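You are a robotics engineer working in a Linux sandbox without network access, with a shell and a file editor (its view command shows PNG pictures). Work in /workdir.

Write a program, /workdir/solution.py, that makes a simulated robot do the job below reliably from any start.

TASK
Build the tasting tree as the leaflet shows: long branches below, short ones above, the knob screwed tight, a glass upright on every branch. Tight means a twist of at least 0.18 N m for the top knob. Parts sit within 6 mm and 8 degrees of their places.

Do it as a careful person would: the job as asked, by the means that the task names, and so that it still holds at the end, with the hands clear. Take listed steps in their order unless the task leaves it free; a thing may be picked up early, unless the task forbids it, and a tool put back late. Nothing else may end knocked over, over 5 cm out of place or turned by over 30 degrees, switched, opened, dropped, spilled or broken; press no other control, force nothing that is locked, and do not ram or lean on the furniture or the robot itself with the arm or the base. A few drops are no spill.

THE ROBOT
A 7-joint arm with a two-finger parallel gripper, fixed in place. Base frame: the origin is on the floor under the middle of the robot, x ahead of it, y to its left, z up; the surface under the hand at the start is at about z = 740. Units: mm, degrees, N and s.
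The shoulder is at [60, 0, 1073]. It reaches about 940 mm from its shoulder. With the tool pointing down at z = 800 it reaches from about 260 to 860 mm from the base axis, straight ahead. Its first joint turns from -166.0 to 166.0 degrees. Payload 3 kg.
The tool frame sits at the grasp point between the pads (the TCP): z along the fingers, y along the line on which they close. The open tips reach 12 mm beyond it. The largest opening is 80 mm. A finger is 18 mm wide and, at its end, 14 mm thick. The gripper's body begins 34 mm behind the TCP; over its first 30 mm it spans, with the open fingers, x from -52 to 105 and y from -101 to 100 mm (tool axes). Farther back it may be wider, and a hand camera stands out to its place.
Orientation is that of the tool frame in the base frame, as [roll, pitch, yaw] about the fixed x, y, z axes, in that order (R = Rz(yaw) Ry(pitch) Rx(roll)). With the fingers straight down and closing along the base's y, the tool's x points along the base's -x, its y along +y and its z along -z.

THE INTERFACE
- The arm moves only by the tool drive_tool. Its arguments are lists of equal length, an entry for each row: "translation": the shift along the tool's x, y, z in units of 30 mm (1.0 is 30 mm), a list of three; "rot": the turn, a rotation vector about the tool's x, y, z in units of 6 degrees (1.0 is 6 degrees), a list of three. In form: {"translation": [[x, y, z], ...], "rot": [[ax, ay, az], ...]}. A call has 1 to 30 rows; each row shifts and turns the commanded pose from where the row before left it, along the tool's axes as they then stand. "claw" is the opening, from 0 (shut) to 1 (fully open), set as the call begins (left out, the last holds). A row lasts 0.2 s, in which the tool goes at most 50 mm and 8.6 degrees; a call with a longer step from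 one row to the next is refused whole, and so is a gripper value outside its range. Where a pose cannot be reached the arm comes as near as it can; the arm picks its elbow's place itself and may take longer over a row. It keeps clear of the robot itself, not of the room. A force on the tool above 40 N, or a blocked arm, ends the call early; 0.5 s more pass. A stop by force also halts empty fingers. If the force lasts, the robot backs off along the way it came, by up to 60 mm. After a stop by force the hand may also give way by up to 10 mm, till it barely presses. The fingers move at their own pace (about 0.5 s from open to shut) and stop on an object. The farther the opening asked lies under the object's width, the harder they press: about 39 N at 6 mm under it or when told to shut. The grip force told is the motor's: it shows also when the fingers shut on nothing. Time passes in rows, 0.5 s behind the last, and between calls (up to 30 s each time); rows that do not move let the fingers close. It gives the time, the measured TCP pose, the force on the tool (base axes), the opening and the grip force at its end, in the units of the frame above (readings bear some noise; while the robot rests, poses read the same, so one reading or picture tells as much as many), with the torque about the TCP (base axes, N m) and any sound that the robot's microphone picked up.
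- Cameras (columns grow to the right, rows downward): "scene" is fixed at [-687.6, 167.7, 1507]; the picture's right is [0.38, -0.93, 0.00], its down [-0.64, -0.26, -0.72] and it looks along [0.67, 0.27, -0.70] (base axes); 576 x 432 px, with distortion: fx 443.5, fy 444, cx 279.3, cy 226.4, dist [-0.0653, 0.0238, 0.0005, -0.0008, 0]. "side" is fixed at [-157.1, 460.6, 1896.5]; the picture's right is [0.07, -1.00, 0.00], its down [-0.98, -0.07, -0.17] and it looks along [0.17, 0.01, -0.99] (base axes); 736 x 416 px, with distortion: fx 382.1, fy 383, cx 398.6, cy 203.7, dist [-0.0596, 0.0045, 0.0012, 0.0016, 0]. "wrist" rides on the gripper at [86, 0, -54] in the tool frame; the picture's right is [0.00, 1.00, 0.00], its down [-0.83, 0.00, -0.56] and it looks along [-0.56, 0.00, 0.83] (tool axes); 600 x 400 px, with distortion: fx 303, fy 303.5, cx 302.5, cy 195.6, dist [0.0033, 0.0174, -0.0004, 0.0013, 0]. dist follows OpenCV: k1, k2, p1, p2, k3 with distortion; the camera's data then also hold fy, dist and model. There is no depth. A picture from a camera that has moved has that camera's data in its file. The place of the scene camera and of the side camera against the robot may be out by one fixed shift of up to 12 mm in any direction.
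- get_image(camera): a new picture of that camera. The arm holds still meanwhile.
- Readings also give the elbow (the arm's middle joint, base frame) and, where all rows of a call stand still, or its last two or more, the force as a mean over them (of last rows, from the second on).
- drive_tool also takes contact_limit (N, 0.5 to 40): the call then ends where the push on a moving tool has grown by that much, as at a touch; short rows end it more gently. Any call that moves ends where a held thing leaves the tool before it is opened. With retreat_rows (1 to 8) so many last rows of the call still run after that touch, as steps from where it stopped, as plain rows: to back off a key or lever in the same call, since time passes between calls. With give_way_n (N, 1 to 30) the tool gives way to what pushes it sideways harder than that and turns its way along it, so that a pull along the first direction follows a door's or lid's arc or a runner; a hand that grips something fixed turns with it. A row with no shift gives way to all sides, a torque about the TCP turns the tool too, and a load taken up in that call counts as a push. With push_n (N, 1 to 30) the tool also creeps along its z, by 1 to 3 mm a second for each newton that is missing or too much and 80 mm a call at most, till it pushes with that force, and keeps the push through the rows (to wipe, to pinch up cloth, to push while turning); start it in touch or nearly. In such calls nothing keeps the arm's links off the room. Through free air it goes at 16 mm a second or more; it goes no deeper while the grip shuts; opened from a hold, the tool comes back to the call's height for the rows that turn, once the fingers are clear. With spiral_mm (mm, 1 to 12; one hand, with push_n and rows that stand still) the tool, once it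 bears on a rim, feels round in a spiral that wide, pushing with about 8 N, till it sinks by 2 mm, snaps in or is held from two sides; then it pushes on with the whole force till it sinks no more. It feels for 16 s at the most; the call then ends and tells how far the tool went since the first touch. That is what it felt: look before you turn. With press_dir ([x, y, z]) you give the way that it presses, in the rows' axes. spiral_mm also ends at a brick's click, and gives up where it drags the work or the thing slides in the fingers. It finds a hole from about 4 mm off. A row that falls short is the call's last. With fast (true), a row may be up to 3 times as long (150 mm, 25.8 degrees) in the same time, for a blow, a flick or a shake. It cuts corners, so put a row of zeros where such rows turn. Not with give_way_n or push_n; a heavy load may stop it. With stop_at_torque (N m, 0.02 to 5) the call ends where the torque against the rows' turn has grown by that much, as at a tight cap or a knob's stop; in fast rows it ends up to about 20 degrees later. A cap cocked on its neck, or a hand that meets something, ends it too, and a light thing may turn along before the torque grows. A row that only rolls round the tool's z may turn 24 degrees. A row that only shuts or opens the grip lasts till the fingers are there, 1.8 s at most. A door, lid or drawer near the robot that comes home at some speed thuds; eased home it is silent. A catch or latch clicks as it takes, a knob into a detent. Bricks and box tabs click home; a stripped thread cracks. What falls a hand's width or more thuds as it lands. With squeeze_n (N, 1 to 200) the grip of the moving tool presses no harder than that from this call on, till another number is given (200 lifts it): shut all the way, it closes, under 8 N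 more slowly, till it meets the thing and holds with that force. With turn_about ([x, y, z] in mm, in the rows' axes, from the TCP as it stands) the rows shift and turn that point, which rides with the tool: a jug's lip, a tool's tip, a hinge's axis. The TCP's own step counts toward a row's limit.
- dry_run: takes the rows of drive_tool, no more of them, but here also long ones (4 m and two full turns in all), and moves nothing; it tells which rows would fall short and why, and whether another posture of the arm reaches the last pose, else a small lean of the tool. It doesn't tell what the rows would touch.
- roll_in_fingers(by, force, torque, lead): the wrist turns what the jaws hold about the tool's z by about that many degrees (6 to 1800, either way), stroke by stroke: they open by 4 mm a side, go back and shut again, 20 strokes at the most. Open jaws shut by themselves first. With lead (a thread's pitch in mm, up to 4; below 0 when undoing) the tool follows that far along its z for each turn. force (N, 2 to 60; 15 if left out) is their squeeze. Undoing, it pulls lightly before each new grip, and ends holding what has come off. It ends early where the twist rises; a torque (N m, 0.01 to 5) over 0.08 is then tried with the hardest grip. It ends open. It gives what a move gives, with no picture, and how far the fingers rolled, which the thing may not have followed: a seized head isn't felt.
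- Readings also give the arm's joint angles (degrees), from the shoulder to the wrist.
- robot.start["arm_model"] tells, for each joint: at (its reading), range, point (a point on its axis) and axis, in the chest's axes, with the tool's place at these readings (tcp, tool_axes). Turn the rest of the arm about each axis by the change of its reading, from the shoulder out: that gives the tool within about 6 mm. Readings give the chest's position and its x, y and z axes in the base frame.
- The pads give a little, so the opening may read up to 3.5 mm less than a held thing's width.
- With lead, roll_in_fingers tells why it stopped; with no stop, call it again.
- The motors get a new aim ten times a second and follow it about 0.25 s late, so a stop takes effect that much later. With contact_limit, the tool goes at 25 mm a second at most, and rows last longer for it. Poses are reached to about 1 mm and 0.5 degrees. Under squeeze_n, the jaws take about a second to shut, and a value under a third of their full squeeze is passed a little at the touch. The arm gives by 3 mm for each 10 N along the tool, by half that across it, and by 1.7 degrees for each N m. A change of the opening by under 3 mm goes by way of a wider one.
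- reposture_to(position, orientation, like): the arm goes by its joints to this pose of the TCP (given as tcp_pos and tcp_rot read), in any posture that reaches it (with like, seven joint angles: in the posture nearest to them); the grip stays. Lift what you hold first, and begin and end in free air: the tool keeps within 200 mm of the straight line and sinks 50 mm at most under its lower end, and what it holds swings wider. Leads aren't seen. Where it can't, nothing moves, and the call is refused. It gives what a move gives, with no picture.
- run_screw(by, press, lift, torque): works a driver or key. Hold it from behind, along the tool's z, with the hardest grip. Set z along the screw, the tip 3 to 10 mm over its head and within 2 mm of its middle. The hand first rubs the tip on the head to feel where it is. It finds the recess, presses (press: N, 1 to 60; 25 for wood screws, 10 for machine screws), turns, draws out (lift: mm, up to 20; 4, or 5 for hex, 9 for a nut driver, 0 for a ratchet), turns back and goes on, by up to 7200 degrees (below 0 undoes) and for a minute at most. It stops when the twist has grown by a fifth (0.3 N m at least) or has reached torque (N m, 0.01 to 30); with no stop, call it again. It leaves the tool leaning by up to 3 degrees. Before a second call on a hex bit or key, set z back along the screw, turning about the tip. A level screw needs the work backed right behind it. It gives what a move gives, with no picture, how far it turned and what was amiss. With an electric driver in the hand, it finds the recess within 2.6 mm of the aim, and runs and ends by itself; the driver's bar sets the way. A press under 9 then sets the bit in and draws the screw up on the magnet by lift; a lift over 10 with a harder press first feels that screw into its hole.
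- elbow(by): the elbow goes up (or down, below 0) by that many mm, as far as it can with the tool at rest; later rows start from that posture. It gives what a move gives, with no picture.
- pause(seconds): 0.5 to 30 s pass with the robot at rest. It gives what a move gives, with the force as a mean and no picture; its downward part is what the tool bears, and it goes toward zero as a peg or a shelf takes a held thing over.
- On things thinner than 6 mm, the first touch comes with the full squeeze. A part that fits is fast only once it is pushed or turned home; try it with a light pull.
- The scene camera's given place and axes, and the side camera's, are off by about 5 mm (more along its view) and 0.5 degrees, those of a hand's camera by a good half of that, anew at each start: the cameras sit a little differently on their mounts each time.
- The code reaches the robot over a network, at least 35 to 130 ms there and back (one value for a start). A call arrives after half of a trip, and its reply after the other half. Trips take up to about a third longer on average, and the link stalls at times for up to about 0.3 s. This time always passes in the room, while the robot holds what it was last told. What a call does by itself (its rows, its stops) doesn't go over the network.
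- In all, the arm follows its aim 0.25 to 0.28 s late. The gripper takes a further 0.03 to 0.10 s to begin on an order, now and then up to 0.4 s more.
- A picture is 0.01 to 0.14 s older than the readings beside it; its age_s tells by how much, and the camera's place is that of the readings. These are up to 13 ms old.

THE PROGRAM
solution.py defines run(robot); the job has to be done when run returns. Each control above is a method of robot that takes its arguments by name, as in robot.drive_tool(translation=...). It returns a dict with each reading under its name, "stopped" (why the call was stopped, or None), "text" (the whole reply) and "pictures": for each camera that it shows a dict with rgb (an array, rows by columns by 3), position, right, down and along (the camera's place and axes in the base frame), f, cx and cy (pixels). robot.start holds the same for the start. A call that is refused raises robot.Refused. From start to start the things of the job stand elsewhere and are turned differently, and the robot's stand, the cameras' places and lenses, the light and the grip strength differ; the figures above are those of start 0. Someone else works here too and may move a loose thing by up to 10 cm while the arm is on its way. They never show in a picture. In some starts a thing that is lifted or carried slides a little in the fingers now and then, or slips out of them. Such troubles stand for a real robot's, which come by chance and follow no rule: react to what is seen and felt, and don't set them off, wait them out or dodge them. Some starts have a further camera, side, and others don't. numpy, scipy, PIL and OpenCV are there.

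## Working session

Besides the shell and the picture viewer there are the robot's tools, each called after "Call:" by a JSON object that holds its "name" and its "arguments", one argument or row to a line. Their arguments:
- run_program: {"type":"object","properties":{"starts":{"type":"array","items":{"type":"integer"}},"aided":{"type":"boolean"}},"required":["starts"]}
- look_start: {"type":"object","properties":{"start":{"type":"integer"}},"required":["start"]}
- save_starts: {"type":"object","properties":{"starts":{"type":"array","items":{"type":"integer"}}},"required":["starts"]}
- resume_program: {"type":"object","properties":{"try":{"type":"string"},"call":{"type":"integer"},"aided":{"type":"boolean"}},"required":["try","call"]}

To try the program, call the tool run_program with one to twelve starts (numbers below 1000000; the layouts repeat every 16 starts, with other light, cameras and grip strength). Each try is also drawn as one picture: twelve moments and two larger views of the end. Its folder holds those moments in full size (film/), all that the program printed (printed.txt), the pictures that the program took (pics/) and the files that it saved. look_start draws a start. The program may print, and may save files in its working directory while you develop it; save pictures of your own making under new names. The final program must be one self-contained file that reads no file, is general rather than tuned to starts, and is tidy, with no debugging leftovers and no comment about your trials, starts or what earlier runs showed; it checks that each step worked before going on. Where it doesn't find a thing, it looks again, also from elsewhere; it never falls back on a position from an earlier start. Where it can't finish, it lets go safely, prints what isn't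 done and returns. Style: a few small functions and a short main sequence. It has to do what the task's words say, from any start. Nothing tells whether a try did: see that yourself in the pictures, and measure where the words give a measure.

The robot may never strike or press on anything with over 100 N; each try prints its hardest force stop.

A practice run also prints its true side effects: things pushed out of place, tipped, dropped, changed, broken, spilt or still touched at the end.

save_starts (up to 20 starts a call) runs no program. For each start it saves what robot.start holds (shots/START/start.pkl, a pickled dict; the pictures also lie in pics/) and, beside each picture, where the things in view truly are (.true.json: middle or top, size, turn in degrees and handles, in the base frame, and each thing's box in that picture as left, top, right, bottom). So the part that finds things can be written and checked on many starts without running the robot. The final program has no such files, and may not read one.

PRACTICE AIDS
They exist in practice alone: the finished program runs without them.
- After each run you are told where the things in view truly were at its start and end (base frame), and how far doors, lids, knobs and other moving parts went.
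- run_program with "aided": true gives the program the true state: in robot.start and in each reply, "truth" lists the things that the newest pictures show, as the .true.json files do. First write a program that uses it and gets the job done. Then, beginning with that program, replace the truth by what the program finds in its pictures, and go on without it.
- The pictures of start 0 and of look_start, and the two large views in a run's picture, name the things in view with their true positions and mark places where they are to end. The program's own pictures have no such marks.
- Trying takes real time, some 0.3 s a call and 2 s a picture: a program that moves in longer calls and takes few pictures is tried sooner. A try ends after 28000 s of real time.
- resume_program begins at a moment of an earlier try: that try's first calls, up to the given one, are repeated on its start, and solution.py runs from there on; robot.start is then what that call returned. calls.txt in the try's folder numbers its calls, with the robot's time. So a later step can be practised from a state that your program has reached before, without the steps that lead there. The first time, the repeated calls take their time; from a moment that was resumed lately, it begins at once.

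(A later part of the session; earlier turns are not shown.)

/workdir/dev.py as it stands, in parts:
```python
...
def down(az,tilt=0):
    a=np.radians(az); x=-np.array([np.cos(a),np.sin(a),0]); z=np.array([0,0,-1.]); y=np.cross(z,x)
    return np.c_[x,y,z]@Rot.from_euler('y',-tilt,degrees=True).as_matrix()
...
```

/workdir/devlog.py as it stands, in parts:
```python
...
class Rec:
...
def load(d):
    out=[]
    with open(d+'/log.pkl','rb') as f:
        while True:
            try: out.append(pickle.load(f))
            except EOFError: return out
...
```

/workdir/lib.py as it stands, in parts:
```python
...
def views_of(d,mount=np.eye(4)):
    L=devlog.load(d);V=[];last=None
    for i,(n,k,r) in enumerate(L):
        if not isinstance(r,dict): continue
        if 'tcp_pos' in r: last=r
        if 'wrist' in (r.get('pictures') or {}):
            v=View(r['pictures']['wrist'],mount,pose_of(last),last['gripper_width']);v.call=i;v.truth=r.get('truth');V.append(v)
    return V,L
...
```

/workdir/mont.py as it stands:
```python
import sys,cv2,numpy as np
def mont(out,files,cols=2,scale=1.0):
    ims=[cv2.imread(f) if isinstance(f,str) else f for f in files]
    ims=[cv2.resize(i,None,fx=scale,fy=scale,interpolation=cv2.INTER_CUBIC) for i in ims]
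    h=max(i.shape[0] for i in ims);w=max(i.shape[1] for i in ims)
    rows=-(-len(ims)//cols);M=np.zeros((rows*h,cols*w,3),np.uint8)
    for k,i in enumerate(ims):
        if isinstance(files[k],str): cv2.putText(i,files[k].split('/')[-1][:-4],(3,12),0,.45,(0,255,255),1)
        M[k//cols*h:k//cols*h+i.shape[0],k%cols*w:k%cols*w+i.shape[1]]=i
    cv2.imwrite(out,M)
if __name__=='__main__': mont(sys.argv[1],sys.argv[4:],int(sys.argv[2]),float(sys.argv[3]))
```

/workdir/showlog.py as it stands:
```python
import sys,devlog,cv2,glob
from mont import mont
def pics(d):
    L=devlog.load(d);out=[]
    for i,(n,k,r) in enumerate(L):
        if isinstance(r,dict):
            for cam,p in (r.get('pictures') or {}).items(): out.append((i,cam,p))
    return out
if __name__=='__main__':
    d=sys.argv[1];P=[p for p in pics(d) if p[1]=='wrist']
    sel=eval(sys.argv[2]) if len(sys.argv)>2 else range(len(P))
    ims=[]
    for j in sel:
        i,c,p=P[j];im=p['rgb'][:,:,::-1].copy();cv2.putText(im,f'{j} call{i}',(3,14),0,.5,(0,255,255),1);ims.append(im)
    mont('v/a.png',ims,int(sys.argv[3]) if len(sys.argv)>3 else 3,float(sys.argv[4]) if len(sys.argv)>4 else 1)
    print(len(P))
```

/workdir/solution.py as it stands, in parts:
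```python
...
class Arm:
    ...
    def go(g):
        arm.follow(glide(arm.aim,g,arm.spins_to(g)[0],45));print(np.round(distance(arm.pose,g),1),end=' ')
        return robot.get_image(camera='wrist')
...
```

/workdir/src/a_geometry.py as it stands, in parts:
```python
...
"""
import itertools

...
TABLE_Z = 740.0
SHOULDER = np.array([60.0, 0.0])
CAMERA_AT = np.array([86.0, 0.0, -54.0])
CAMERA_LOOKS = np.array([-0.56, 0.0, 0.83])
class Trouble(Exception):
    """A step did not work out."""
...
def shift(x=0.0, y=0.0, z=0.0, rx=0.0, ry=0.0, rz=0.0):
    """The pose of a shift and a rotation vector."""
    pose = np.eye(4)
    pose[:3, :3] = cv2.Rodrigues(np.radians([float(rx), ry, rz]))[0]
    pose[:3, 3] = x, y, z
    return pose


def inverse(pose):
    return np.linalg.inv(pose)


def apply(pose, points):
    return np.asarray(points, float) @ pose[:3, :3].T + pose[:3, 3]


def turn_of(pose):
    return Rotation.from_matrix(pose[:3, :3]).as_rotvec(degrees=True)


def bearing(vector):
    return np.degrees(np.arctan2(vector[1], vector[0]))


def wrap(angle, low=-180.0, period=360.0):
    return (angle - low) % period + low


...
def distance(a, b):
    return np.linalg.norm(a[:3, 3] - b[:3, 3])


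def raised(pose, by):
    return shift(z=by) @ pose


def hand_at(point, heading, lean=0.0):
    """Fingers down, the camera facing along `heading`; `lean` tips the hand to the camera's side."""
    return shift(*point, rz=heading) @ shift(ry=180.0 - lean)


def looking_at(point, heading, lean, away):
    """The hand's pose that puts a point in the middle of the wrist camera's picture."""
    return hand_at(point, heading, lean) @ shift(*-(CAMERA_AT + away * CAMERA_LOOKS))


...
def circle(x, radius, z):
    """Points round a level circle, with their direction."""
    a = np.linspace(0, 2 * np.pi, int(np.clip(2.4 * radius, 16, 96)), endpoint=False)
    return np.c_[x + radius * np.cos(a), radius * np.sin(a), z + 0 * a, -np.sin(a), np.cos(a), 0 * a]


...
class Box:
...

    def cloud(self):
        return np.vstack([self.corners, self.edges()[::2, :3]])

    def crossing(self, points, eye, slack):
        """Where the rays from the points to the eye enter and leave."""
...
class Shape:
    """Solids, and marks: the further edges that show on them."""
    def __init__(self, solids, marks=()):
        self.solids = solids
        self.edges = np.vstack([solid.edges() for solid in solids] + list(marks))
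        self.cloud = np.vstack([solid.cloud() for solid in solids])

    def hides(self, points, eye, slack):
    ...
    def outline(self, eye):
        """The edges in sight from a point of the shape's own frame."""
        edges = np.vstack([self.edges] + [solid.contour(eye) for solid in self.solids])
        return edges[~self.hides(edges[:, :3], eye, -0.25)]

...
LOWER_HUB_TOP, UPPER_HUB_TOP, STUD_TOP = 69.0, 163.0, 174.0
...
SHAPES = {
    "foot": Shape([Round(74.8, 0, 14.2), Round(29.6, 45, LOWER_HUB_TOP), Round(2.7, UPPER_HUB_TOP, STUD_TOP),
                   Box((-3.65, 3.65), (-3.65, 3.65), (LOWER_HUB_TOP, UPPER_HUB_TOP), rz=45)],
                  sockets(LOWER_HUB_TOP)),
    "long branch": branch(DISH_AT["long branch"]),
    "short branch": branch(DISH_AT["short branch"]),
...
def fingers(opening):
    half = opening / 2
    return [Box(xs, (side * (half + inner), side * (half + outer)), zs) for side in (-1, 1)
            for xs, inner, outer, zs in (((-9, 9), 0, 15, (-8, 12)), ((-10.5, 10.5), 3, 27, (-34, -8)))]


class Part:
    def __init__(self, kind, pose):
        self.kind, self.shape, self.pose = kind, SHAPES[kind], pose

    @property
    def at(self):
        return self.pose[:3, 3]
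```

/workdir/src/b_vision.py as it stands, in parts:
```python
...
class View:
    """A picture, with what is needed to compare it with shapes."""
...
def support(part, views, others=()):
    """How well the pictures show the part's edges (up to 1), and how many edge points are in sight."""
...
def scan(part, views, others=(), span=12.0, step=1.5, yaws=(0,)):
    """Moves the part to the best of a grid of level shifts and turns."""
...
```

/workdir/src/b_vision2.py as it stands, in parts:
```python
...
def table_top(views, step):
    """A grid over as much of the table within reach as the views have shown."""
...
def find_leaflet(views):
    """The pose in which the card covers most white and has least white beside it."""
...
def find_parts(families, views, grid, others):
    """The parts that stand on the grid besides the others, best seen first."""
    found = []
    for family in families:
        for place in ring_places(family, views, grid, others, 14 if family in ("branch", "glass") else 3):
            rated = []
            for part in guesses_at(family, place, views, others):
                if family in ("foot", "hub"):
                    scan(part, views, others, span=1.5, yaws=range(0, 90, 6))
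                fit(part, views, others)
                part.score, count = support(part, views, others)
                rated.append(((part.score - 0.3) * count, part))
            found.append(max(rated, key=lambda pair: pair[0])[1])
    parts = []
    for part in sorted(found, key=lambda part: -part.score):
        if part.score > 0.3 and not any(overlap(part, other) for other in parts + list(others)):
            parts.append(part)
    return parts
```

```bash
cd /workdir; python - <<'E'
s=open('src/a_geometry.py').read()
s=s.replace('''    def cloud(self):
        return np.vstack([self.corners, self.edges()[::2, :3]])
''','''    def cloud(self):
        ticks = [np.linspace(-half, half, int(half / 4.5) + 2) for half in self.half]
        return apply(self.frame, list(itertools.product(*ticks)))
''')
s=s.replace('''        self.edges = np.vstack([solid.edges() for solid in solids] + list(marks))
        self.cloud = np.vstack([solid.cloud() for solid in solids])
''','''        self.marks = list(marks)

    @functools.cached_property
    def edges(self):
        return np.vstack([solid.edges() for solid in self.solids] + self.marks)

    @functools.cached_property
    def cloud(self):
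        return np.vstack([solid.cloud() for solid in self.solids])
''').replace("import itertools","import functools\nimport itertools")
s=s.replace("SHOULDER = np.array([60.0, 0.0])","SHOULDER = np.array([60.0, 0.0])\nSHOULDER_Z = 1073.0")
s=s.replace('''    @property
    def at(self):
        return self.pose[:3, 3]
''','''    @property
    def at(self):
        return self.pose[:3, 3]

    @property
    def cloud(self):
        return apply(self.pose, self.shape.cloud)
''')
open('src/a_geometry.py','w').write(s)
s=open('src/b_vision2.py').read()
s=s.replace("part.score > 0.3 and","part.score > 0.42 and")
open('src/b_vision2.py','w').write(s)
E
cat > src/c_arm.py <<'E'
# ---------------------------------------------------------------- the arm

def rows_between(poses):
    steps = [inverse(a) @ b for a, b in zip(poses, poses[1:])]
    return {"translation": [(step[:3, 3] / 30).tolist() for step in steps],
            "rot": [(turn_of(step) / 6).tolist() for step in steps]}


def heading_of(hand):
    return bearing(hand[:3, 1]) - 90


def azimuth(pose):
    return bearing(pose[:2, 3] - SHOULDER)


def radius_of(pose):
    return np.linalg.norm(pose[:2, 3] - SHOULDER)


def wrist_turn(hand):
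    """The hand's heading against the direction from the shoulder, in the range that the wrist has."""
    return wrap(heading_of(hand) - azimuth(hand), -120)


def glide(start, end, step, wrist=0.0, ease=True):
    """Poses on an arc round the shoulder, the wrist turning by about `wrist`."""
    swing = wrap(azimuth(end) - azimuth(start))
    spin = swing + wrist + wrap(heading_of(end) - heading_of(start) - swing - wrist)
    tip = turn_of(inverse(start) @ shift(rz=-spin) @ end)
    radii, heights = np.array([radius_of(start), radius_of(end)]), np.array([start[2, 3], end[2, 3]])
    length = np.linalg.norm([np.radians(swing) * radii.max(), np.ptp(radii), np.ptp(heights)])
    pace = np.ones(int(np.ceil(max(length / step, np.hypot(spin, np.linalg.norm(tip)) / 7.5, 1))))
    if ease and len(pace) > 1:
        pace = np.r_[0.3, 0.7, pace[1:], 0.7, 0.3]
    poses = []
    for t in np.cumsum(pace) / pace.sum():
        pose = shift(rz=spin * t) @ start @ shift(0, 0, 0, *tip * t)
        pose[:3, 3] = apply(shift(*SHOULDER, rz=azimuth(start) + swing * t),
                            [radii @ [1 - t, t], 0, heights @ [1 - t, t]])
        poses.append(pose)
    return poses


class Arm:
    """Moves the hand to poses, keeping an estimate of the pose that the motors aim at."""

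    def __init__(self, robot):
        self.robot = robot
        self.reply = robot.start
        self.aim = self.pose

    @property
    def pose(self):
        pose = shift(*self.reply["tcp_pos"])
        pose[:3, :3] = Rotation.from_euler("xyz", self.reply["tcp_rot"], degrees=True).as_matrix()
        return pose

    @property
    def opening(self):
        return self.reply["gripper_width"]

    @property
    def force(self):
        return np.array(self.reply.get("mean force", self.reply["wrist_force"]), float)

    @property
    def wrist(self):
        """The wrist's turn as it stands, which may lie a little outside its usual range."""
        return wrap(wrist_turn(self.aim), 15 - self.reply["joint angles"][6] - 180)

    def note(self, reply, trust=1.0):
        """Takes in a reply; `trust` is how far the aim's estimate follows the measured pose."""
        self.reply = reply
        error = inverse(self.aim) @ self.pose
        if reply["stopped"] or np.linalg.norm(error[:3, 3]) > 8:
            trust = 1.0
        self.aim = self.aim @ shift(*trust * error[:3, 3], *trust * turn_of(error))

    def follow(self, poses, trust=0.6, **options):
        """Runs through the poses; tells whether that went without a stop."""
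        for part in np.array_split(poses, (len(poses) + 29) // 30):
            reply = self.robot.drive_tool(**rows_between([self.aim, *part]), **options)
            self.aim = part[-1]
            self.note(reply, trust)
            if reply["stopped"]:
                return False
        return True

    def move(self, goal, step=40.0, still=0, **options):
        return self.follow(glide(self.aim, goal, step, ease=step > 10) + [goal] * still, **options)

    def rest(self, rows=3, trust=0.0, **options):
        return self.follow([self.aim] * rows, trust, **options)

    def can_pass(self, goals):
        """Whether the arm reaches these poses one after the other."""
        poses, turn = [self.aim], self.wrist
        for goal in goals:
            way = glide(poses[-1], goal, 40.0, wrist_turn(goal) - turn, ease=False)
            poses, turn = poses + way[::-1][::6][::-1], wrist_turn(goal)
        return "would fall short" not in self.robot.dry_run(**rows_between(poses))
E
cat > src/d_plan.py <<'E'
# ---------------------------------------------------------------- room for the hand

PALM = [Box((-24, 24), (-102, 102), (-34, -60)), Box((-32, 32), (-104, 104), (-60, -125)),
        Box((-53, -24), (-17, 17), (-36, -80)), Box((74, 106), (-15, 15), (-45, -84)),
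        Box((24, 80), (-7, 7), (-62, -100)), Box((-45, 45), (-45, 45), (-100, -270)),
        Box((-30, 30), (-92, 92), (-105, -165))]
FOREARM = Box((-55, 390), (-85, 85), (-52, 52))
UPPER_ARM_LENGTH, FOREARM_LENGTH = 326.6, 392.8


def forearm_of(hand):
    """The forearm's frame, from the wrist towards the elbow, and the reach that the arm has to spare."""
    shoulder, back = np.r_[SHOULDER, SHOULDER_Z], apply(hand, [0, 0, -210])
    inward = np.cross(hand[:3, 2], np.cross(shoulder - back, hand[:3, 2]))
    wrist = back + 88 * inward / np.linalg.norm(inward)
    span = np.linalg.norm(shoulder - wrist)
    bend = np.arccos(min((span ** 2 + FOREARM_LENGTH ** 2 - UPPER_ARM_LENGTH ** 2) / (2 * span * FOREARM_LENGTH), 1))
    rise = np.degrees(bend + np.arcsin((shoulder - wrist)[2] / span))
    frame = shift(*wrist, rz=bearing(shoulder - wrist)) @ shift(ry=-rise)
    return frame, UPPER_ARM_LENGTH + FOREARM_LENGTH - span


class Room:
    """The free space that some parts leave for the hand, at an opening."""

    def __init__(self, parts, opening):
        self.cloud = np.vstack([part.cloud for part in parts])
        self.hand = Shape(PALM + fingers(opening))
        self.corners = np.vstack([solid.corners for solid in PALM])

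    def gap(self, hand):
        local = apply(inverse(hand), self.cloud)
        near = local[(np.abs(local[:, :2]).max(1) < 135) & (local[:, 2] < 45)]
        high = self.cloud[self.cloud[:, 2] > hand[2, 3] + 40]
        return min(self.hand.gap(near).min(initial=30), apply(hand, self.corners)[:, 2].min() - TABLE_Z,
                   FOREARM.gap(apply(inverse(forearm_of(hand)[0]), high)).min(initial=99) - 5)

    def gap_to(self, kind, pose):
        """The gap round a part that is carried."""
        local = apply(inverse(pose), self.cloud)
        return SHAPES[kind].gap(local[np.abs(local).max(1) < 140]).min(initial=30)

    def cost(self, hand, rises=(0, 20, 45)):
        """How awkward a pose and the way down to it are; infinite where they cannot be."""
        spare = forearm_of(hand)[1]
        if spare < 3:
            return np.inf
        gap = 30
        for rise in rises:
            gap = min(gap, self.gap(raised(hand, rise)))
            if gap < 2:
                return np.inf
        turn = abs(wrist_turn(hand) - 60)
        return 0.25 * max(14 - gap, 0) ** 2 + turn / 40 + max(turn - 150, 0) / 3 + max(30 - spare, 0) / 3
E
cat > src/e_cell.py <<'E'
# ---------------------------------------------------------------- the work place

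COUNTS = {"foot": 1, "long branch": 4, "sleeve": 1, "hub": 1, "knob": 1, "short branch": 4, "glass": 8}
SEEN = 0.42


class Cell:
    """The arm, and what is known of the parts round it."""

    def __init__(self, robot):
        self.robot, self.arm = robot, Arm(robot)
        self.mount, self.parts = np.eye(4), []
        self.held, self.grip = None, None

    def only(self, kind):
        return next(part for part in self.parts if part.kind == kind)

    def besides(self, *parts):
        return [part for part in self.parts if part not in parts]

    def look(self):
        if self.held:
            self.held.pose = self.arm.pose @ inverse(self.grip)
        picture = self.robot.get_image(camera="wrist")["pictures"]["wrist"]
        return View(picture, self.mount, self.arm.pose, self.arm.opening)

    def way_to(self, goal, step):
        """The lowest way that is free: up, across and down."""
        start = self.arm.aim
        room = Room(self.besides(self.held), 80) if self.parts else None
        for level in max(start[2, 3], goal[2, 3]) + np.arange(0, 400, 25):
            over, above = (raised(pose, level - pose[2, 3]) for pose in (start, goal))
            across = glide(over, above, step, wrist_turn(goal) - self.arm.wrist)
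            if level > TABLE_Z + 370 or room and all(
                    room.gap(hand) > 15 and (not self.held or room.gap_to(self.held.kind, hand @ inverse(self.grip)) > 15)
                    for hand in across):
                break
        up = glide(start, over, step) if distance(start, over) > 1 else []
        return up + across + (glide(above, goal, step) if distance(above, goal) > 1 else [])

    def travel(self, goal, **options):
        """Goes to a pose by a free way; tells whether the hand got there."""
        if not self.arm.follow(self.way_to(goal, 35.0 if self.held else 45.0), **options):
            raise Trouble("the move was stopped: %s" % self.arm.reply["stopped"])
        return distance(self.arm.pose, goal) < 8 and np.linalg.norm(turn_of(inverse(goal) @ self.arm.pose)) < 3

    def overview(self, views, radius, turn=0.0):
        """Pictures from high above, all along the table as far as the views show it to go."""
        angles, taken = list(np.arange(-40.0, 111, 25)), []
        while True:
            top = table_top(views + taken, 25.0)[:, :2] - SHOULDER
            spans = bearing(top[np.hypot(*top.T) < 750].T)
            over = [angle for angle in angles if spans.min() + 5 < angle < spans.max() - 5]
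            if not over:
                return taken
            now = azimuth(self.arm.pose)
            angle = min(over if taken else (over[0], over[-1]), key=lambda angle: abs(angle - now))
            angles.remove(angle)
            self.travel(hand_at(apply(shift(*SHOULDER, rz=angle), [radius, 0, TABLE_Z + 445]), angle + turn, -17))
            taken.append(self.look())

    def calibrate(self):
        """Finds how the camera sits on the hand, from pictures of the foot from four sides."""
        foot, views = self.only("foot"), []
        for heading, lean in ((170, 0), (90, -25), (0, 0), (-80, -25)):
            self.travel(looking_at(foot.at + [0, 0, LOWER_HUB_TOP], azimuth(foot.pose) + heading, lean, 250))
            views.append(self.look())
        fit(foot, views, play=(5, 5, 3, 0, 0, 5), reaches=(8, 6, 4, 3, 2, 1.5, 1.5), mount_play=(3, 3, 5, .5, .5, .5))
        self.mount = inverse(views[0].stated) @ views[0].camera
        return views

    def survey(self):
        fixed = [View(picture) for name, picture in self.robot.start["pictures"].items() if name != "wrist"]
        views = self.overview(fixed, 495)
        grid = table_top(views, 3.0)
        self.parts = [find_leaflet(views)]
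        self.parts += find_parts(["foot"], views, grid, self.parts)[:1]
        self.calibrate()
        for view in views:
            view.camera = view.stated @ self.mount
        self.parts += find_parts(["hub", "branch", "glass", "sleeve", "knob"], views, grid, self.parts)
E
cat > devtail.py <<'E'
"dev helpers, exec'd after the sources"
import sys,pickle,os,time
sys.path.insert(0,'/workdir')
import devlog
np.set_printoptions(precision=2,suppress=True,linewidth=170)
def save(cell,name):
    st={k:v for k,v in cell.__dict__.items() if k not in('robot','arm','parts','held')}
    P=cell.parts;ix=lambda v:('#',P.index(v)) if isinstance(v,Part) else v
    pickle.dump(dict(st=st,parts=[{k:ix(v) for k,v in p.__dict__.items() if k!='shape'} for p in P],held=ix(cell.held),aim=cell.arm.aim),open(name+'.ck','wb'))
    print('checkpoint',name,'clock',cell.arm.reply['clock'],'call',cell.robot.n)
def restore(robot,path):
    d=pickle.load(open(path,'rb'));cell=Cell(robot);cell.__dict__.update(d['st']);P=cell.parts=[Part(p['kind'],p['pose']) for p in d['parts']]
    un=lambda v:P[v[1]] if isinstance(v,tuple) and v and isinstance(v[0],str) and v[0]=='#' else v
    for p,q in zip(P,d['parts']): p.__dict__.update({k:un(v) for k,v in q.items()})
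    cell.held=un(d['held']);cell.arm.aim=d['aim'];return cell
def six(p): return np.r_[p[:3,3],turn_of(p)]
def tell(cell,tag,ref=None):
    r=cell.arm.reply;a=cell.arm
    print(tag,'t',r['clock'],'F',a.force,'T',r['torque'],'w',r['gripper_width'],r['gripper_force'],'' if ref is None else six(inverse(ref)@a.pose),r['stopped'] or '',{k:v for k,v in r.items() if k not in KNOWN} or '')
KNOWN={'clock','tcp_pos','tcp_rot','wrist_force','torque','gripper_width','gripper_force','joint angles','elbow','stopped','text','pictures','truth','mean force','chest position','chest axes','stops so far'}
SHOT=[0]
def shot(view,parts,others=None):
    im=(255*(view.lens['rgb'][:,:,::-1]/255.)**.7).astype(np.uint8).copy()
    for p in parts:
        for u in view.outline(p,others or parts)[1]: cv2.circle(im,tuple(np.round(u*16).astype(int).tolist()),8,(255,0,255),-1,cv2.LINE_AA,4)
    cv2.imwrite('shot%03d.png'%SHOT[0],im);SHOT[0]+=1
E
cat > mk.sh <<'E'
#!/bin/bash
# builds a development solution.py from the sources and an experiment file
cd /workdir; python - "$@" <<'P'
import glob,sys
parts=[open(f).read().rstrip('\n') for f in sorted(glob.glob('src/[a-y]_*.py'))]+[open(f).read() for f in (['devtail.py']+sys.argv[1:] if len(sys.argv)>1 else [])]
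open('solution.py','w').write('\n\n\n'.join(parts)+'\n')
P
python -m py_compile solution.py
E
cat > shots.sh <<'E'
#!/bin/bash
d=${D:-$(ls -d /workdir/runs/* | tail -1)}; cd /workdir; python mont.py v/a.png ${C:-3} ${S:-1} $(ls $d/shot*.png | sed -n "${1:-1,12}p")
E
chmod +x mk.sh shots.sh
cat > x.py <<'E'
def run(robot):
    robot=devlog.Rec(robot);cell=Cell(robot);arm=cell.arm;t0=time.time()
    cell.survey();print('survey',time.time()-t0,[p.kind[0] for p in cell.parts],six(cell.mount));save(cell,'a')
    foot=cell.only('foot')
    grip=hand_at([45,0,24],0)
    P=[p for p in cell.parts if p.kind=='long branch']
    costs=[Room(cell.besides(p),30).cost(p.pose@grip) for p in P];print(costs)
    p=P[int(np.argmin(costs))]
    seats=[foot.pose@shift(rz=90*k)@shift(21,0,50) for k in range(4)];costs=[Room(cell.besides(p),30).cost(s@grip) for s in seats];print(costs);seat=seats[int(np.argmin(costs))]
    print(arm.can_pass([raised(p.pose@grip,60),p.pose@grip,raised(seat@grip,60),seat@grip]))
    for i in range(3):
        cell.travel(raised(p.pose@grip,60),claw=30/80);v=cell.look();p0=p.pose.copy();scan(p,[v],cell.parts,6,1,(-4,0,4));fit(p,[v],cell.parts);sc=support(p,[v],cell.parts);print('hover',six(inverse(p0)@p.pose),sc);shot(v,[p],cell.parts)
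        if sc[0]>.4: break
        cell.parts.remove(p);cell.travel(raised(p0@grip,200));v=cell.look();g=np.mgrid[-130:131:3,-130:131:3,0:1].reshape(3,-1).T+apply(p0,[84,0,0])
        p=[q for q in find_parts(['branch'],[v],g,cell.parts) if q.kind==p.kind][0];cell.parts.append(p)
    arm.move(raised(p.pose@grip,10),still=1);arm.move(p.pose@grip,5,still=3);tell(cell,'down',p.pose@grip)
    arm.rest(4,claw=0);tell(cell,'shut',p.pose@grip)
    v=cell.look();p0=p.pose.copy();fit(p,[v],cell.parts,reaches=(6,4,3,2));print('gripped',six(inverse(p0)@p.pose),support(p,[v]));shot(v,[p])
    cell.held=p;cell.grip=inverse(p.pose)@arm.pose;print('grip',six(inverse(grip)@cell.grip))
    arm.move(raised(arm.aim,50),20,still=3);tell(cell,'lifted')
    def inhand():
        v=cell.look();p0=p.pose.copy();fit(p,[v],cell.parts,play=(2,.5,2,.5,3,.5),reaches=(6,4,3,2));print('inhand',six(inverse(p0)@p.pose),support(p,[v]));return v
    shot(inhand(),[p])
    for h in (70,27):
        cell.travel(raised(seat@cell.grip,h));arm.move(raised(seat@cell.grip,h),5,still=3);tell(cell,'hover',raised(seat@cell.grip,h));v=inhand()
        q=Part('foot',foot.pose.copy());fit(q,[v],cell.besides(foot));print('foot',six(inverse(foot.pose)@q.pose),support(q,[v],cell.besides(foot)));shot(v,[p,q])
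    cell.seat=seat;save(cell,'b')
    base=arm.force
    for h in (21,19,18,17,16,14,12,9,6,3,2,1,0,-1,-2):
        arm.move(raised(seat@cell.grip,h),2,still=3,trust=0.5 if h>19 else 0);tell(cell,f'h{h}',seat@cell.grip)
        if arm.force[2]-base[2]>5: break
    shot(inhand(),[p,foot])
    arm.rest(4,claw=.4);cell.held=None;arm.move(raised(arm.aim,70),20,still=2);v=cell.look();p.pose=seat.copy();fit(p,[v],cell.parts,play=(2,2,2,3,3,3),reaches=(6,4,3,2));print('placed',six(inverse(seat)@p.pose),support(p,[v]));shot(v,[p,foot])
E
./mk.sh x.py
```

```text
(no output)
```

Call:
{"name": "run_program", "arguments": {
  "starts": [1]
}}

```text
start 1: the program ran to its end; ended at 75 s after 38 calls; force stops 0; side effects: none; picture: runs/009_start1/film.png
truly, at the start (base frame, mm): tree foot middle [101.0, 546.0, 827.0], turned -104.0 degrees; trunk sleeve middle [103.0, 354.0, 775.0], turned 120.0 degrees; upper hub middle [201.0, 362.0, 752.0], turned 15.0 degrees; long branch middle [-193.0, 391.0, 755.0], turned -96.0 degrees; tasting glass middle [364.0, 541.0, 774.0], turned 174.0 degrees; long branch middle [-361.0, 495.0, 755.0], turned 53.0 degrees; tasting glass middle [632.0, 608.0, 774.0], turned 86.0 degrees; long branch middle [-203.0, 516.0, 755.0], turned 168.0 degrees; tasting glass middle [292.0, 383.0, 774.0], turned 171.0 degrees; long branch middle [-209.0, 698.0, 755.0], turned -84.0 degrees; tasting glass middle [556.0, 368.0, 774.0], turned 99.0 degrees; short branch middle [-2.0, 380.0, 755.0], turned -169.0 degrees; tasting glass middle [440.0, 338.0, 774.0], turned -43.0 degrees; short branch middle [-54.0, 466.0, 755.0], turned 176.0 degrees; tasting glass middle [494.0, 511.0, 774.0], turned 86.0 degrees; short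 branch middle [-68.0, 554.0, 755.0], turned -171.0 degrees
truly, at the end (base frame, mm): tree foot middle [101.0, 546.0, 827.0], turned -104.0 degrees; trunk sleeve middle [103.0, 354.0, 775.0], turned 120.0 degrees; upper hub middle [201.0, 362.0, 752.0], turned 15.0 degrees; long branch middle [-193.0, 391.0, 755.0], turned -96.0 degrees; tasting glass middle [364.0, 541.0, 774.0], turned 174.0 degrees; long branch middle [-361.0, 495.0, 755.0], turned 53.0 degrees; tasting glass middle [632.0, 608.0, 774.0], turned 86.0 degrees; long branch middle [115.0, 611.0, 788.0], turned 78.0 degrees; tasting glass middle [292.0, 383.0, 774.0], turned 171.0 degrees; long branch middle [-209.0, 698.0, 755.0], turned -84.0 degrees; tasting glass middle [556.0, 368.0, 774.0], turned 99.0 degrees; short branch middle [-2.0, 380.0, 755.0], turned -169.0 degrees; tasting glass middle [440.0, 338.0, 774.0], turned -43.0 degrees; short branch middle [-54.0, 466.0, 755.0], turned 176.0 degrees; tasting glass middle [494.0, 511.0, 774.0], turned 86.0 degrees; short branch middle [-68.0, 554.0, 755.0], turned -171.0 degrees
survey 35.372201681137085 ['l', 'f', 'k', 's', 'h', 'g', 'g', 'l', 'g', 's', 'g', 'g', 's', 'g', 'l', 'l', 's', 'g', 'g', 'l', 's'] [-0.37  0.77  4.34 -0.03  0.42 -0.29]
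checkpoint a clock 32.2 call 17
[np.float64(2.025675700722104), np.float64(0.21488534590810673), np.float64(3.438131047182279), np.float64(2.6812807085511325)]
[inf, inf, inf, inf]
True
hover [-1.33 -1.94  0.    0.    0.   -0.03] (np.float64(0.7676344729947249), 199)
down t 50.9 F [-0.15  0.38 -0.24] T [0.01, 0.01, -0.01] w 30.1 0.0 [-0.66 -0.73  0.5  -0.    0.1   0.23]  {"joints allow a turn about the tool's z of": [180.0, -200.0]}
shut t 52.4 F [-0.13  0.09  0.17] T [0.02, 0.03, -0.02] w 8.1 31.4 [-0.66 -0.73  0.4  -0.1   0.   -0.27]  {"joints allow a turn about the tool's z of": [180.0, -200.0]}
gripped [-0.18 -0.17  0.    0.    0.   -2.39] (np.float64(0.2272343740239353), 96)
grip [-0.82  1.35  0.4  -0.1   0.   -2.66]
lifted t 55.1 F [ 0.07  0.3  -0.37] T [-0.01, -0.02, 0.0] w 8.1 31.4   {"joints allow a turn about the tool's z of": [180.0, -200.0]}
inhand [ 1.28 -0.06 -2.02  0.38 -0.71  0.96] (np.float64(0.20796777632362456), 75)
hover t 63.3 F [ 0.31 -0.29 -0.26] T [0.02, 0.01, -0.01] w 8.1 31.0 [-0.51  0.03 -0.41 -0.3  -0.    0.19]  {"joints allow a turn about the tool's z of": [140.0, -250.0]}
inhand [-3.89 -0.34  2.07  0.33  0.5   2.47] (np.float64(0.36943122045400695), 74)
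foot [-0.28 -0.33  0.    0.    0.    0.43] (np.float64(0.5462516910460843), 245)
hover t 68.3 F [-0.34  0.45  4.13] T [-0.36, 0.05, -0.04] w 8.1 30.9 [-1.    0.13 -0.91  0.1   0.4   0.09]  {"joints allow a turn about the tool's z of": [140.0, -250.0]}
inhand [ 0.  0.  0.  0.  0. -0.] (np.float64(0.011320420762272375), 79)
foot [ 0.02 -0.2   0.    0.    0.    0.37] (np.float64(0.3743186252275576), 190)
checkpoint b clock 68.3 call 33
h21 t 70.5 F [-0.76 -2.37 15.79] T [-0.97, 0.12, -0.02] w 8.1 31.2 [  0.17   0.46 -26.91  -0.1    0.9   -0.11]  {"joints allow a turn about the tool's z of": [150.0, -250.0]}
inhand [-0. -0.  0. -0.  0. -0.] (np.float64(0.006741179389380013), 77)
placed [ 0.19 -4.87  1.19 -3.09  3.07  4.58] (np.float64(0.12480245824926157), 219)
```

```bash
cd /workdir; ./shots.sh
```

```text
(no output)
```

View /workdir/v/a.png

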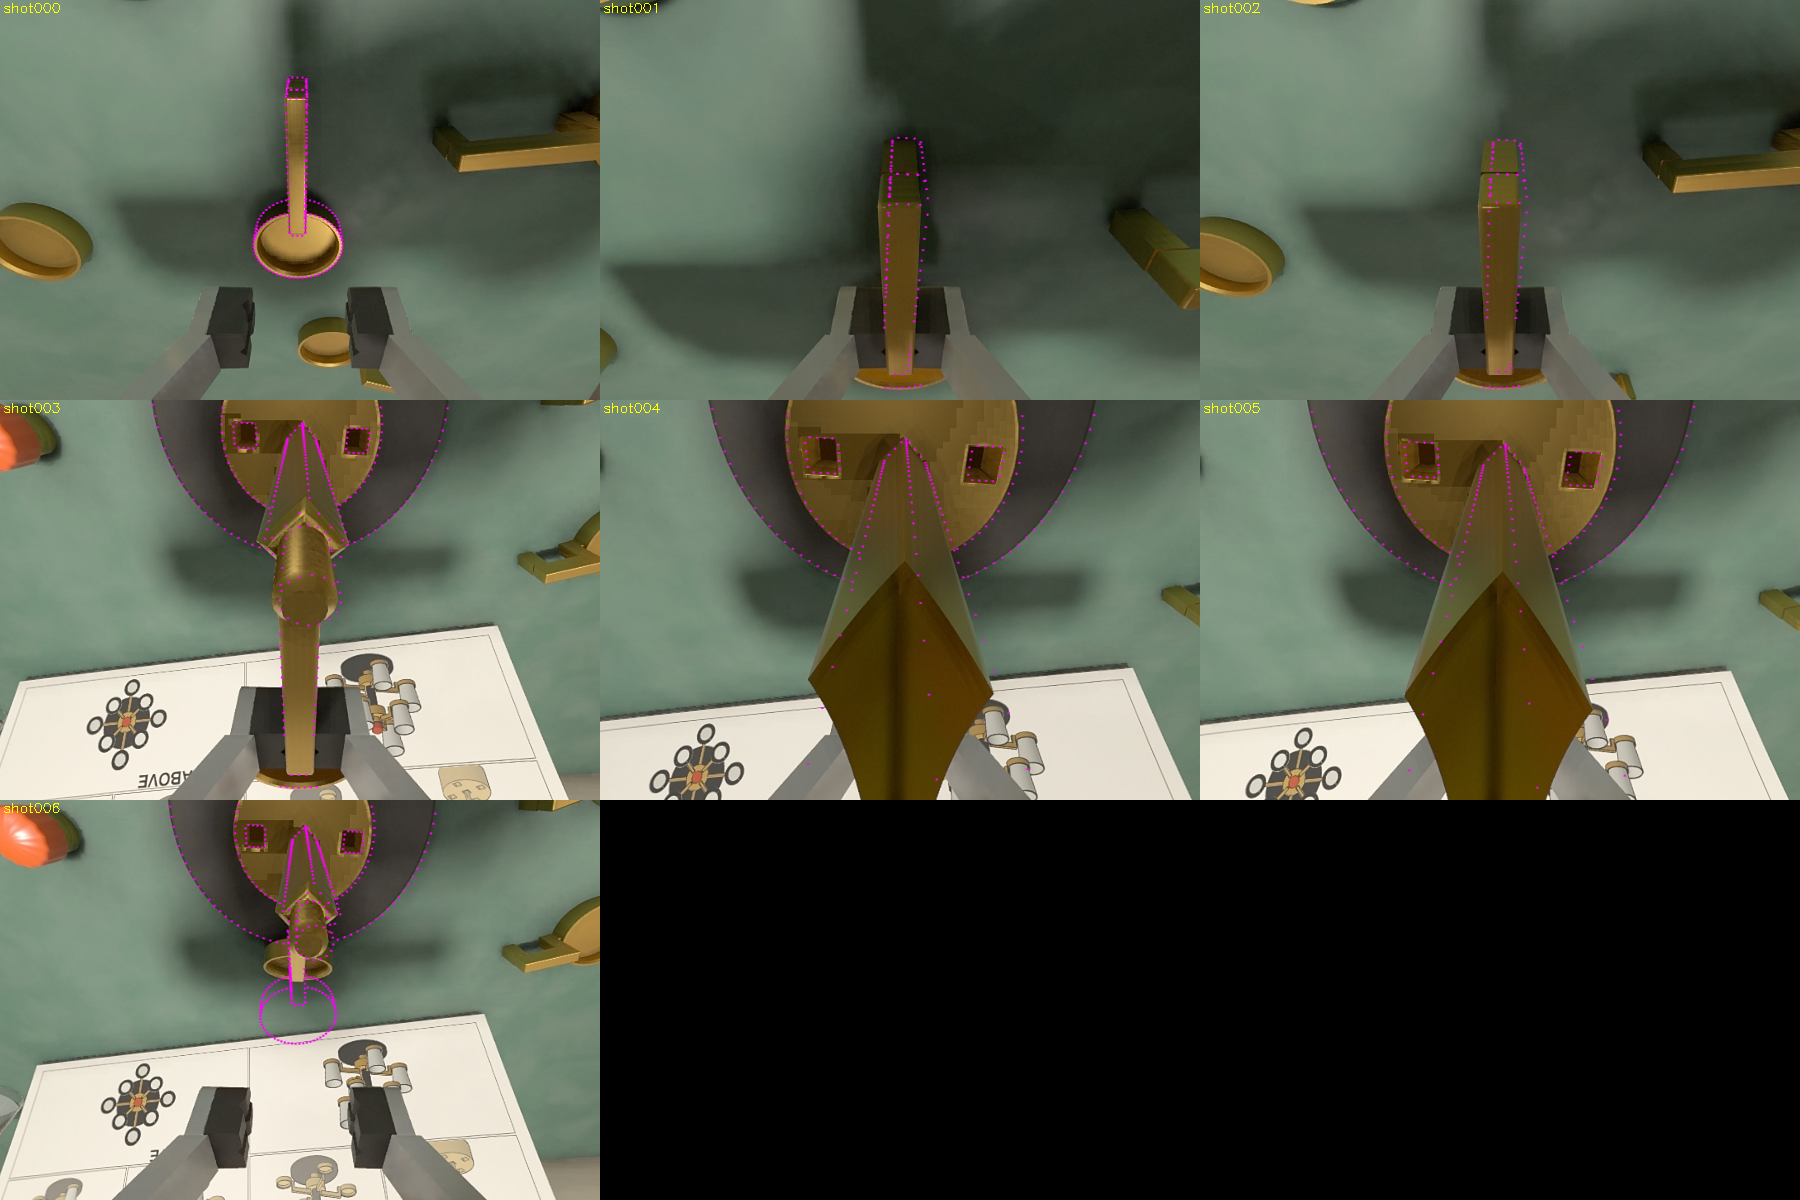

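```bash
cd /workdir; sed -i 's/grip=hand_at(\[45,0,24\],0)/grip=hand_at([45,0,24],180)/' x.py; sed -i "s/'stops so far'}/'stops so far',\"joints allow a turn about the tool's z of\"}/" devtail.py; ./mk.sh x.py
```

```text
(no output)
```

Call:
{"name": "run_program", "arguments": {
  "starts": [1]
}}

```text
start 1: the program ran to its end; ended at 99 s after 53 calls; force stops 0; side effects: none; picture: runs/010_start1/film.png
truly, at the start (base frame, mm): tree foot middle [101.0, 546.0, 827.0], turned -104.0 degrees; trunk sleeve middle [103.0, 354.0, 775.0], turned 120.0 degrees; upper hub middle [201.0, 362.0, 752.0], turned 15.0 degrees; long branch middle [-193.0, 391.0, 755.0], turned -96.0 degrees; tasting glass middle [364.0, 541.0, 774.0], turned 174.0 degrees; long branch middle [-361.0, 495.0, 755.0], turned 53.0 degrees; tasting glass middle [632.0, 608.0, 774.0], turned 86.0 degrees; long branch middle [-203.0, 516.0, 755.0], turned 168.0 degrees; tasting glass middle [292.0, 383.0, 774.0], turned 171.0 degrees; long branch middle [-209.0, 698.0, 755.0], turned -84.0 degrees; tasting glass middle [556.0, 368.0, 774.0], turned 99.0 degrees; short branch middle [-2.0, 380.0, 755.0], turned -169.0 degrees; tasting glass middle [440.0, 338.0, 774.0], turned -43.0 degrees; short branch middle [-54.0, 466.0, 755.0], turned 176.0 degrees; tasting glass middle [494.0, 511.0, 774.0], turned 86.0 degrees; short branch middle [-68.0, 554.0, 755.0], turned -171.0 degrees
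truly, at the end (base frame, mm): tree foot middle [114.0, 494.0, 827.0], turned -105.0 degrees; trunk sleeve middle [103.0, 354.0, 775.0], turned 120.0 degrees; upper hub middle [201.0, 362.0, 752.0], turned 15.0 degrees; long branch middle [-193.0, 391.0, 755.0], turned -96.0 degrees; tasting glass middle [364.0, 541.0, 774.0], turned 174.0 degrees; long branch middle [177.0, 568.0, 755.0], turned -31.0 degrees; tasting glass middle [632.0, 608.0, 774.0], turned 86.0 degrees; long branch middle [-203.0, 516.0, 755.0], turned 168.0 degrees; tasting glass middle [292.0, 383.0, 774.0], turned 171.0 degrees; long branch middle [-209.0, 698.0, 755.0], turned -84.0 degrees; tasting glass middle [556.0, 368.0, 774.0], turned 99.0 degrees; short branch middle [-2.0, 380.0, 755.0], turned -169.0 degrees; tasting glass middle [440.0, 338.0, 774.0], turned -43.0 degrees; short branch middle [-54.0, 466.0, 755.0], turned 176.0 degrees; tasting glass middle [494.0, 511.0, 774.0], turned 86.0 degrees; short branch middle [-68.0, 554.0, 755.0], turned -171.0 degrees
.33 -0.37] T [-0.01, -0.02, 0.0] w 8.2 31.4   
inhand [ 0.59 -0.63  2.29  0.31  0.47  0.56] (np.float64(0.3202981552712563), 134)
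hover t 67.9 F [ 0.21 -0.14 -0.67] T [0.03, 0.01, -0.01] w 8.2 31.2 [ 0.03  0.03 -0.08  0.2   0.    0.08]  
inhand [ 1.62 -1.22  0.67  1.66 -1.34  1.5 ] (np.float64(0.4180042224338555), 141)
foot [ 0.82 -0.56  0.    0.    0.    0.43] (np.float64(0.31755513803662233), 60)
hover t 72.9 F [ 0.14 -0.15 -0.71] T [-0.02, 0.0, -0.01] w 8.2 31.0 [-1.04  0.5   0.12 -0.2   0.2   0.08]  
inhand [-0.42 -1.51  1.34 -0.22  1.14  1.2 ] (np.float64(0.3240472012331049), 133)
foot [-0.68  0.66  0.    0.    0.   -0.02] (np.float64(0.04160535852232995), 70)
checkpoint b clock 72.9 call 34
h21 t 75.0 F [-0.09  0.14 -0.89] T [-0.01, 0.01, -0.01] w 8.2 30.9 [ -0.13   1.14 -20.38   0.    -0.4    0.08]  
h19 t 76.4 F [-0.26 -0.05 -0.5 ] T [-0.01, 0.0, 0.04] w 8.2 31.2 [ -0.29   0.15 -18.38   0.2    0.     0.08]  
h18 t 77.7 F [-0.21  0.02 -0.25] T [0.0, 0.05, -0.01] w 8.2 31.0 [ -0.29   0.15 -18.38   0.2    0.     0.08]  
h17 t 79.1 F [-0.06 -0.32 -0.62] T [0.01, 0.0, -0.01] w 8.2 30.6 [  0.22  -1.19 -16.18   0.2    0.     0.08]  
h16 t 80.5 F [-0.17 -0.14 -0.65] T [-0.01, 0.01, -0.02] w 8.2 30.8 [  0.14  -0.98 -15.08   0.2    0.     0.08]  
h14 t 81.9 F [ 0.09 -0.1  -0.66] T [-0.01, 0.02, 0.01] w 8.2 31.4 [ -0.06  -0.97 -12.58   0.2    0.     0.08]  
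h12 t 83.2 F [-0.01  0.16 -0.49] T [0.02, 0.02, -0.07] w 8.2 31.0 [  0.04  -1.08 -11.38   0.2    0.     0.08]  
h9 t 84.8 F [-0.08 -0.2  -0.71] T [-0.03, -0.02, -0.01] w 8.2 30.8 [ 0.4  -0.3  -8.58  0.2   0.    0.08]  
h6 t 86.4 F [ 0.17  0.28 -0.42] T [-0.02, -0.03, 0.01] w 8.2 30.5 [ 0.2  -0.29 -5.78  0.2   0.    0.08]  
h3 t 88.0 F [ 0.06  0.01 -0.45] T [0.04, 0.01, -0.02] w 8.2 30.4 [-0.15 -1.16 -3.38  0.2   0.    0.08]  
h2 t 89.3 F [ 0.03  0.16 -0.84] T [-0.05, -0.02, -0.02] w 8.2 31.0 [-0.24 -1.06 -1.98  0.2   0.    0.08]  
h1 t 90.7 F [ 0.1  -0.03 -0.36] T [-0.02, 0.0, 0.0] w 8.2 30.9 [-1.21 -0.59 -0.88  0.2   0.    0.08]  
h0 t 92.1 F [-0.01 -0.06 -0.76] T [0.02, 0.01, -0.01] w 8.2 30.6 [-0.8  -0.42 -0.58  0.2   0.    0.08]  
h-1 t 93.5 F [ 0.3   0.   -0.52] T [0.02, -0.03, -0.02] w 8.2 31.4 [0.24 0.11 1.02 0.2  0.   0.08]  
h-2 t 94.8 F [ 0.13 -0.12 -0.6 ] T [-0.01, 0.02, -0.01] w 8.2 31.0 [ 0.08 -0.88  2.12  0.2   0.    0.08]  
inhand [-0.35 -0.36  1.87 -0.13  1.29  0.42] (np.float64(0.33625963556556754), 130)
placed [ 1.29 -0.32 -1.72 -2.9  -2.91 -0.01] (np.float64(-0.044404256932239455), 209)
```

```bash
cd /workdir; ./shots.sh
```

```text
(no output)
```

View /workdir/v/a.png

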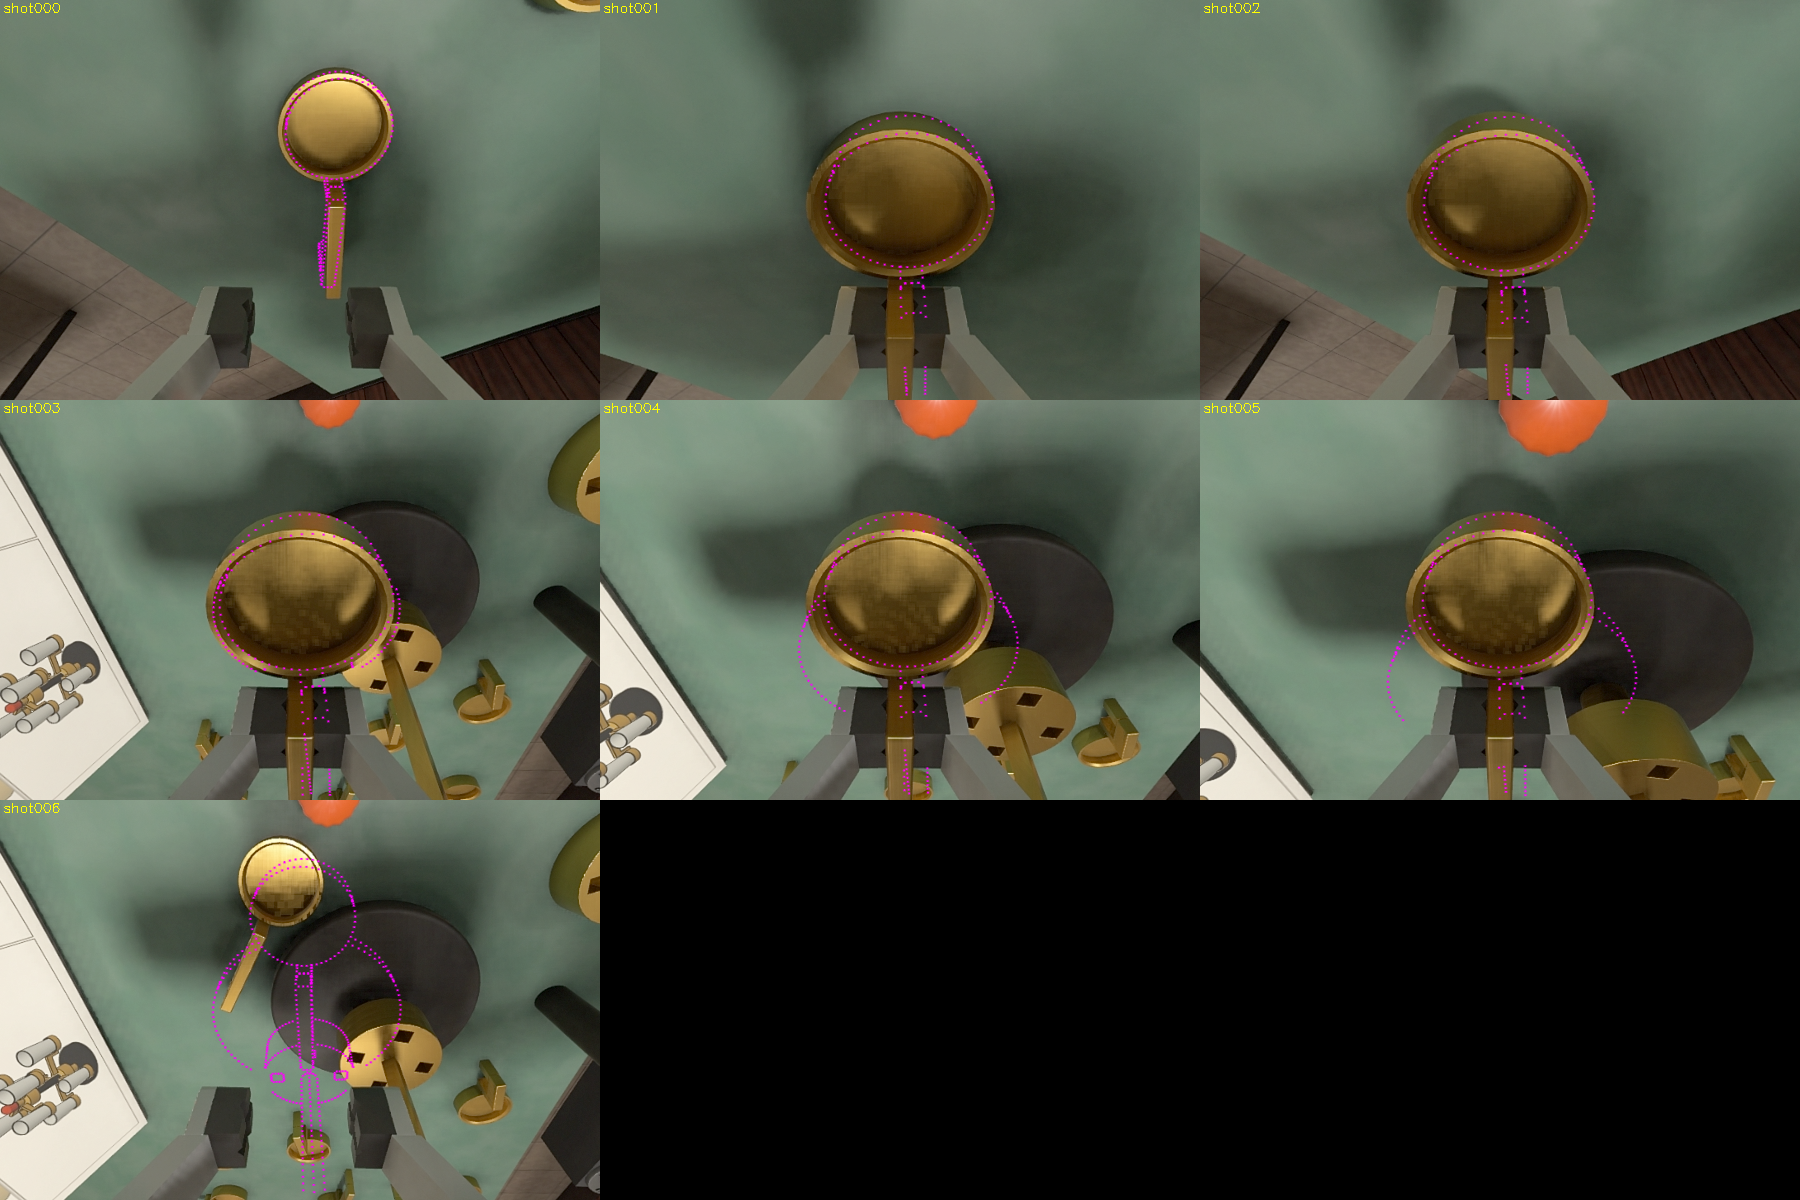

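```bash
cd /workdir; head -12 runs/010_start1/printed.txt; python - <<'E'
from lib import *
for d in ('009','010'):
    V,L=views_of(f'runs/{d}_start1')
    print(d,[(v.call,v.hand[:3,3].round().tolist()) for v in V[:11]])
E
python showlog.py runs/010_start1 'range(1,10)'
```

```text
survey 48.23466157913208 ['l', 'f', 'l', 'l', 'l', 'l', 'g', 's', 's', 'g', 's'] [-1.41 -4.27 -8.93 -0.95  0.22  1.72]
checkpoint a clock 33.0 call 17
[np.float64(1.917101775438418), np.float64(1.0238289162606733), np.float64(11.36295378674323), np.float64(2.5555783122831226)]
[np.float64(12.522964899996921), np.float64(15.21887549244466), np.float64(10.952972815274961), np.float64(10.448083363546273)]
True
hover [ -1.1  -10.03   0.     0.     0.    -3.05] (np.float64(0.5697300306170711), 206)
down t 53.7 F [ 0.03  0.17 -0.3 ] T [0.0, -0.02, -0.02] w 30.1 0.0 [ 0.49 -0.26  0.   -0.1  -0.1   0.27]  
shut t 55.2 F [0.28 0.08 0.15] T [0.07, 0.04, -0.03] w 8.2 31.2 [ 0.56 -0.33  0.    0.   -0.1   0.27]  
gripped [ 0.13 -0.58  0.    0.    0.    0.53] (np.float64(0.2927485913941898), 134)
grip [ 0.44 -0.49  0.    0.   -0.1   0.81]
lifted t 57.8 F [ 0.05  0.33 -0.37] T [-0.01, -0.02, 0.0] w 8.2 31.4   
inhand [ 0.59 -0.63  2.29  0.31  0.47  0.56] (np.float64(0.3202981552712563), 134)
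009 [(0, [488.0, 204.0, 1022.0]), (2, [466.0, 285.0, 1185.0]), (4, [307.0, 427.0, 1185.0]), (6, [101.0, 494.0, 1186.0]), (8, [-108.0, 465.0, 1185.0]), (11, [115.0, 599.0, 963.0]), (13, [87.0, 546.0, 970.0]), (15, [97.0, 492.0, 962.0]), (17, [117.0, 546.0, 970.0]), (21, [-200.0, 513.0, 824.0]), (25, [-198.0, 516.0, 764.0])]
010 [(0, [488.0, 204.0, 1022.0]), (2, [466.0, 285.0, 1186.0]), (4, [307.0, 427.0, 1185.0]), (6, [102.0, 495.0, 1185.0]), (8, [-107.0, 465.0, 1184.0]), (11, [114.0, 599.0, 963.0]), (13, [86.0, 546.0, 969.0]), (15, [97.0, 491.0, 962.0]), (17, [117.0, 545.0, 971.0]), (21, [-373.0, 505.0, 824.0]), (25, [-364.0, 496.0, 764.0])]
16
```

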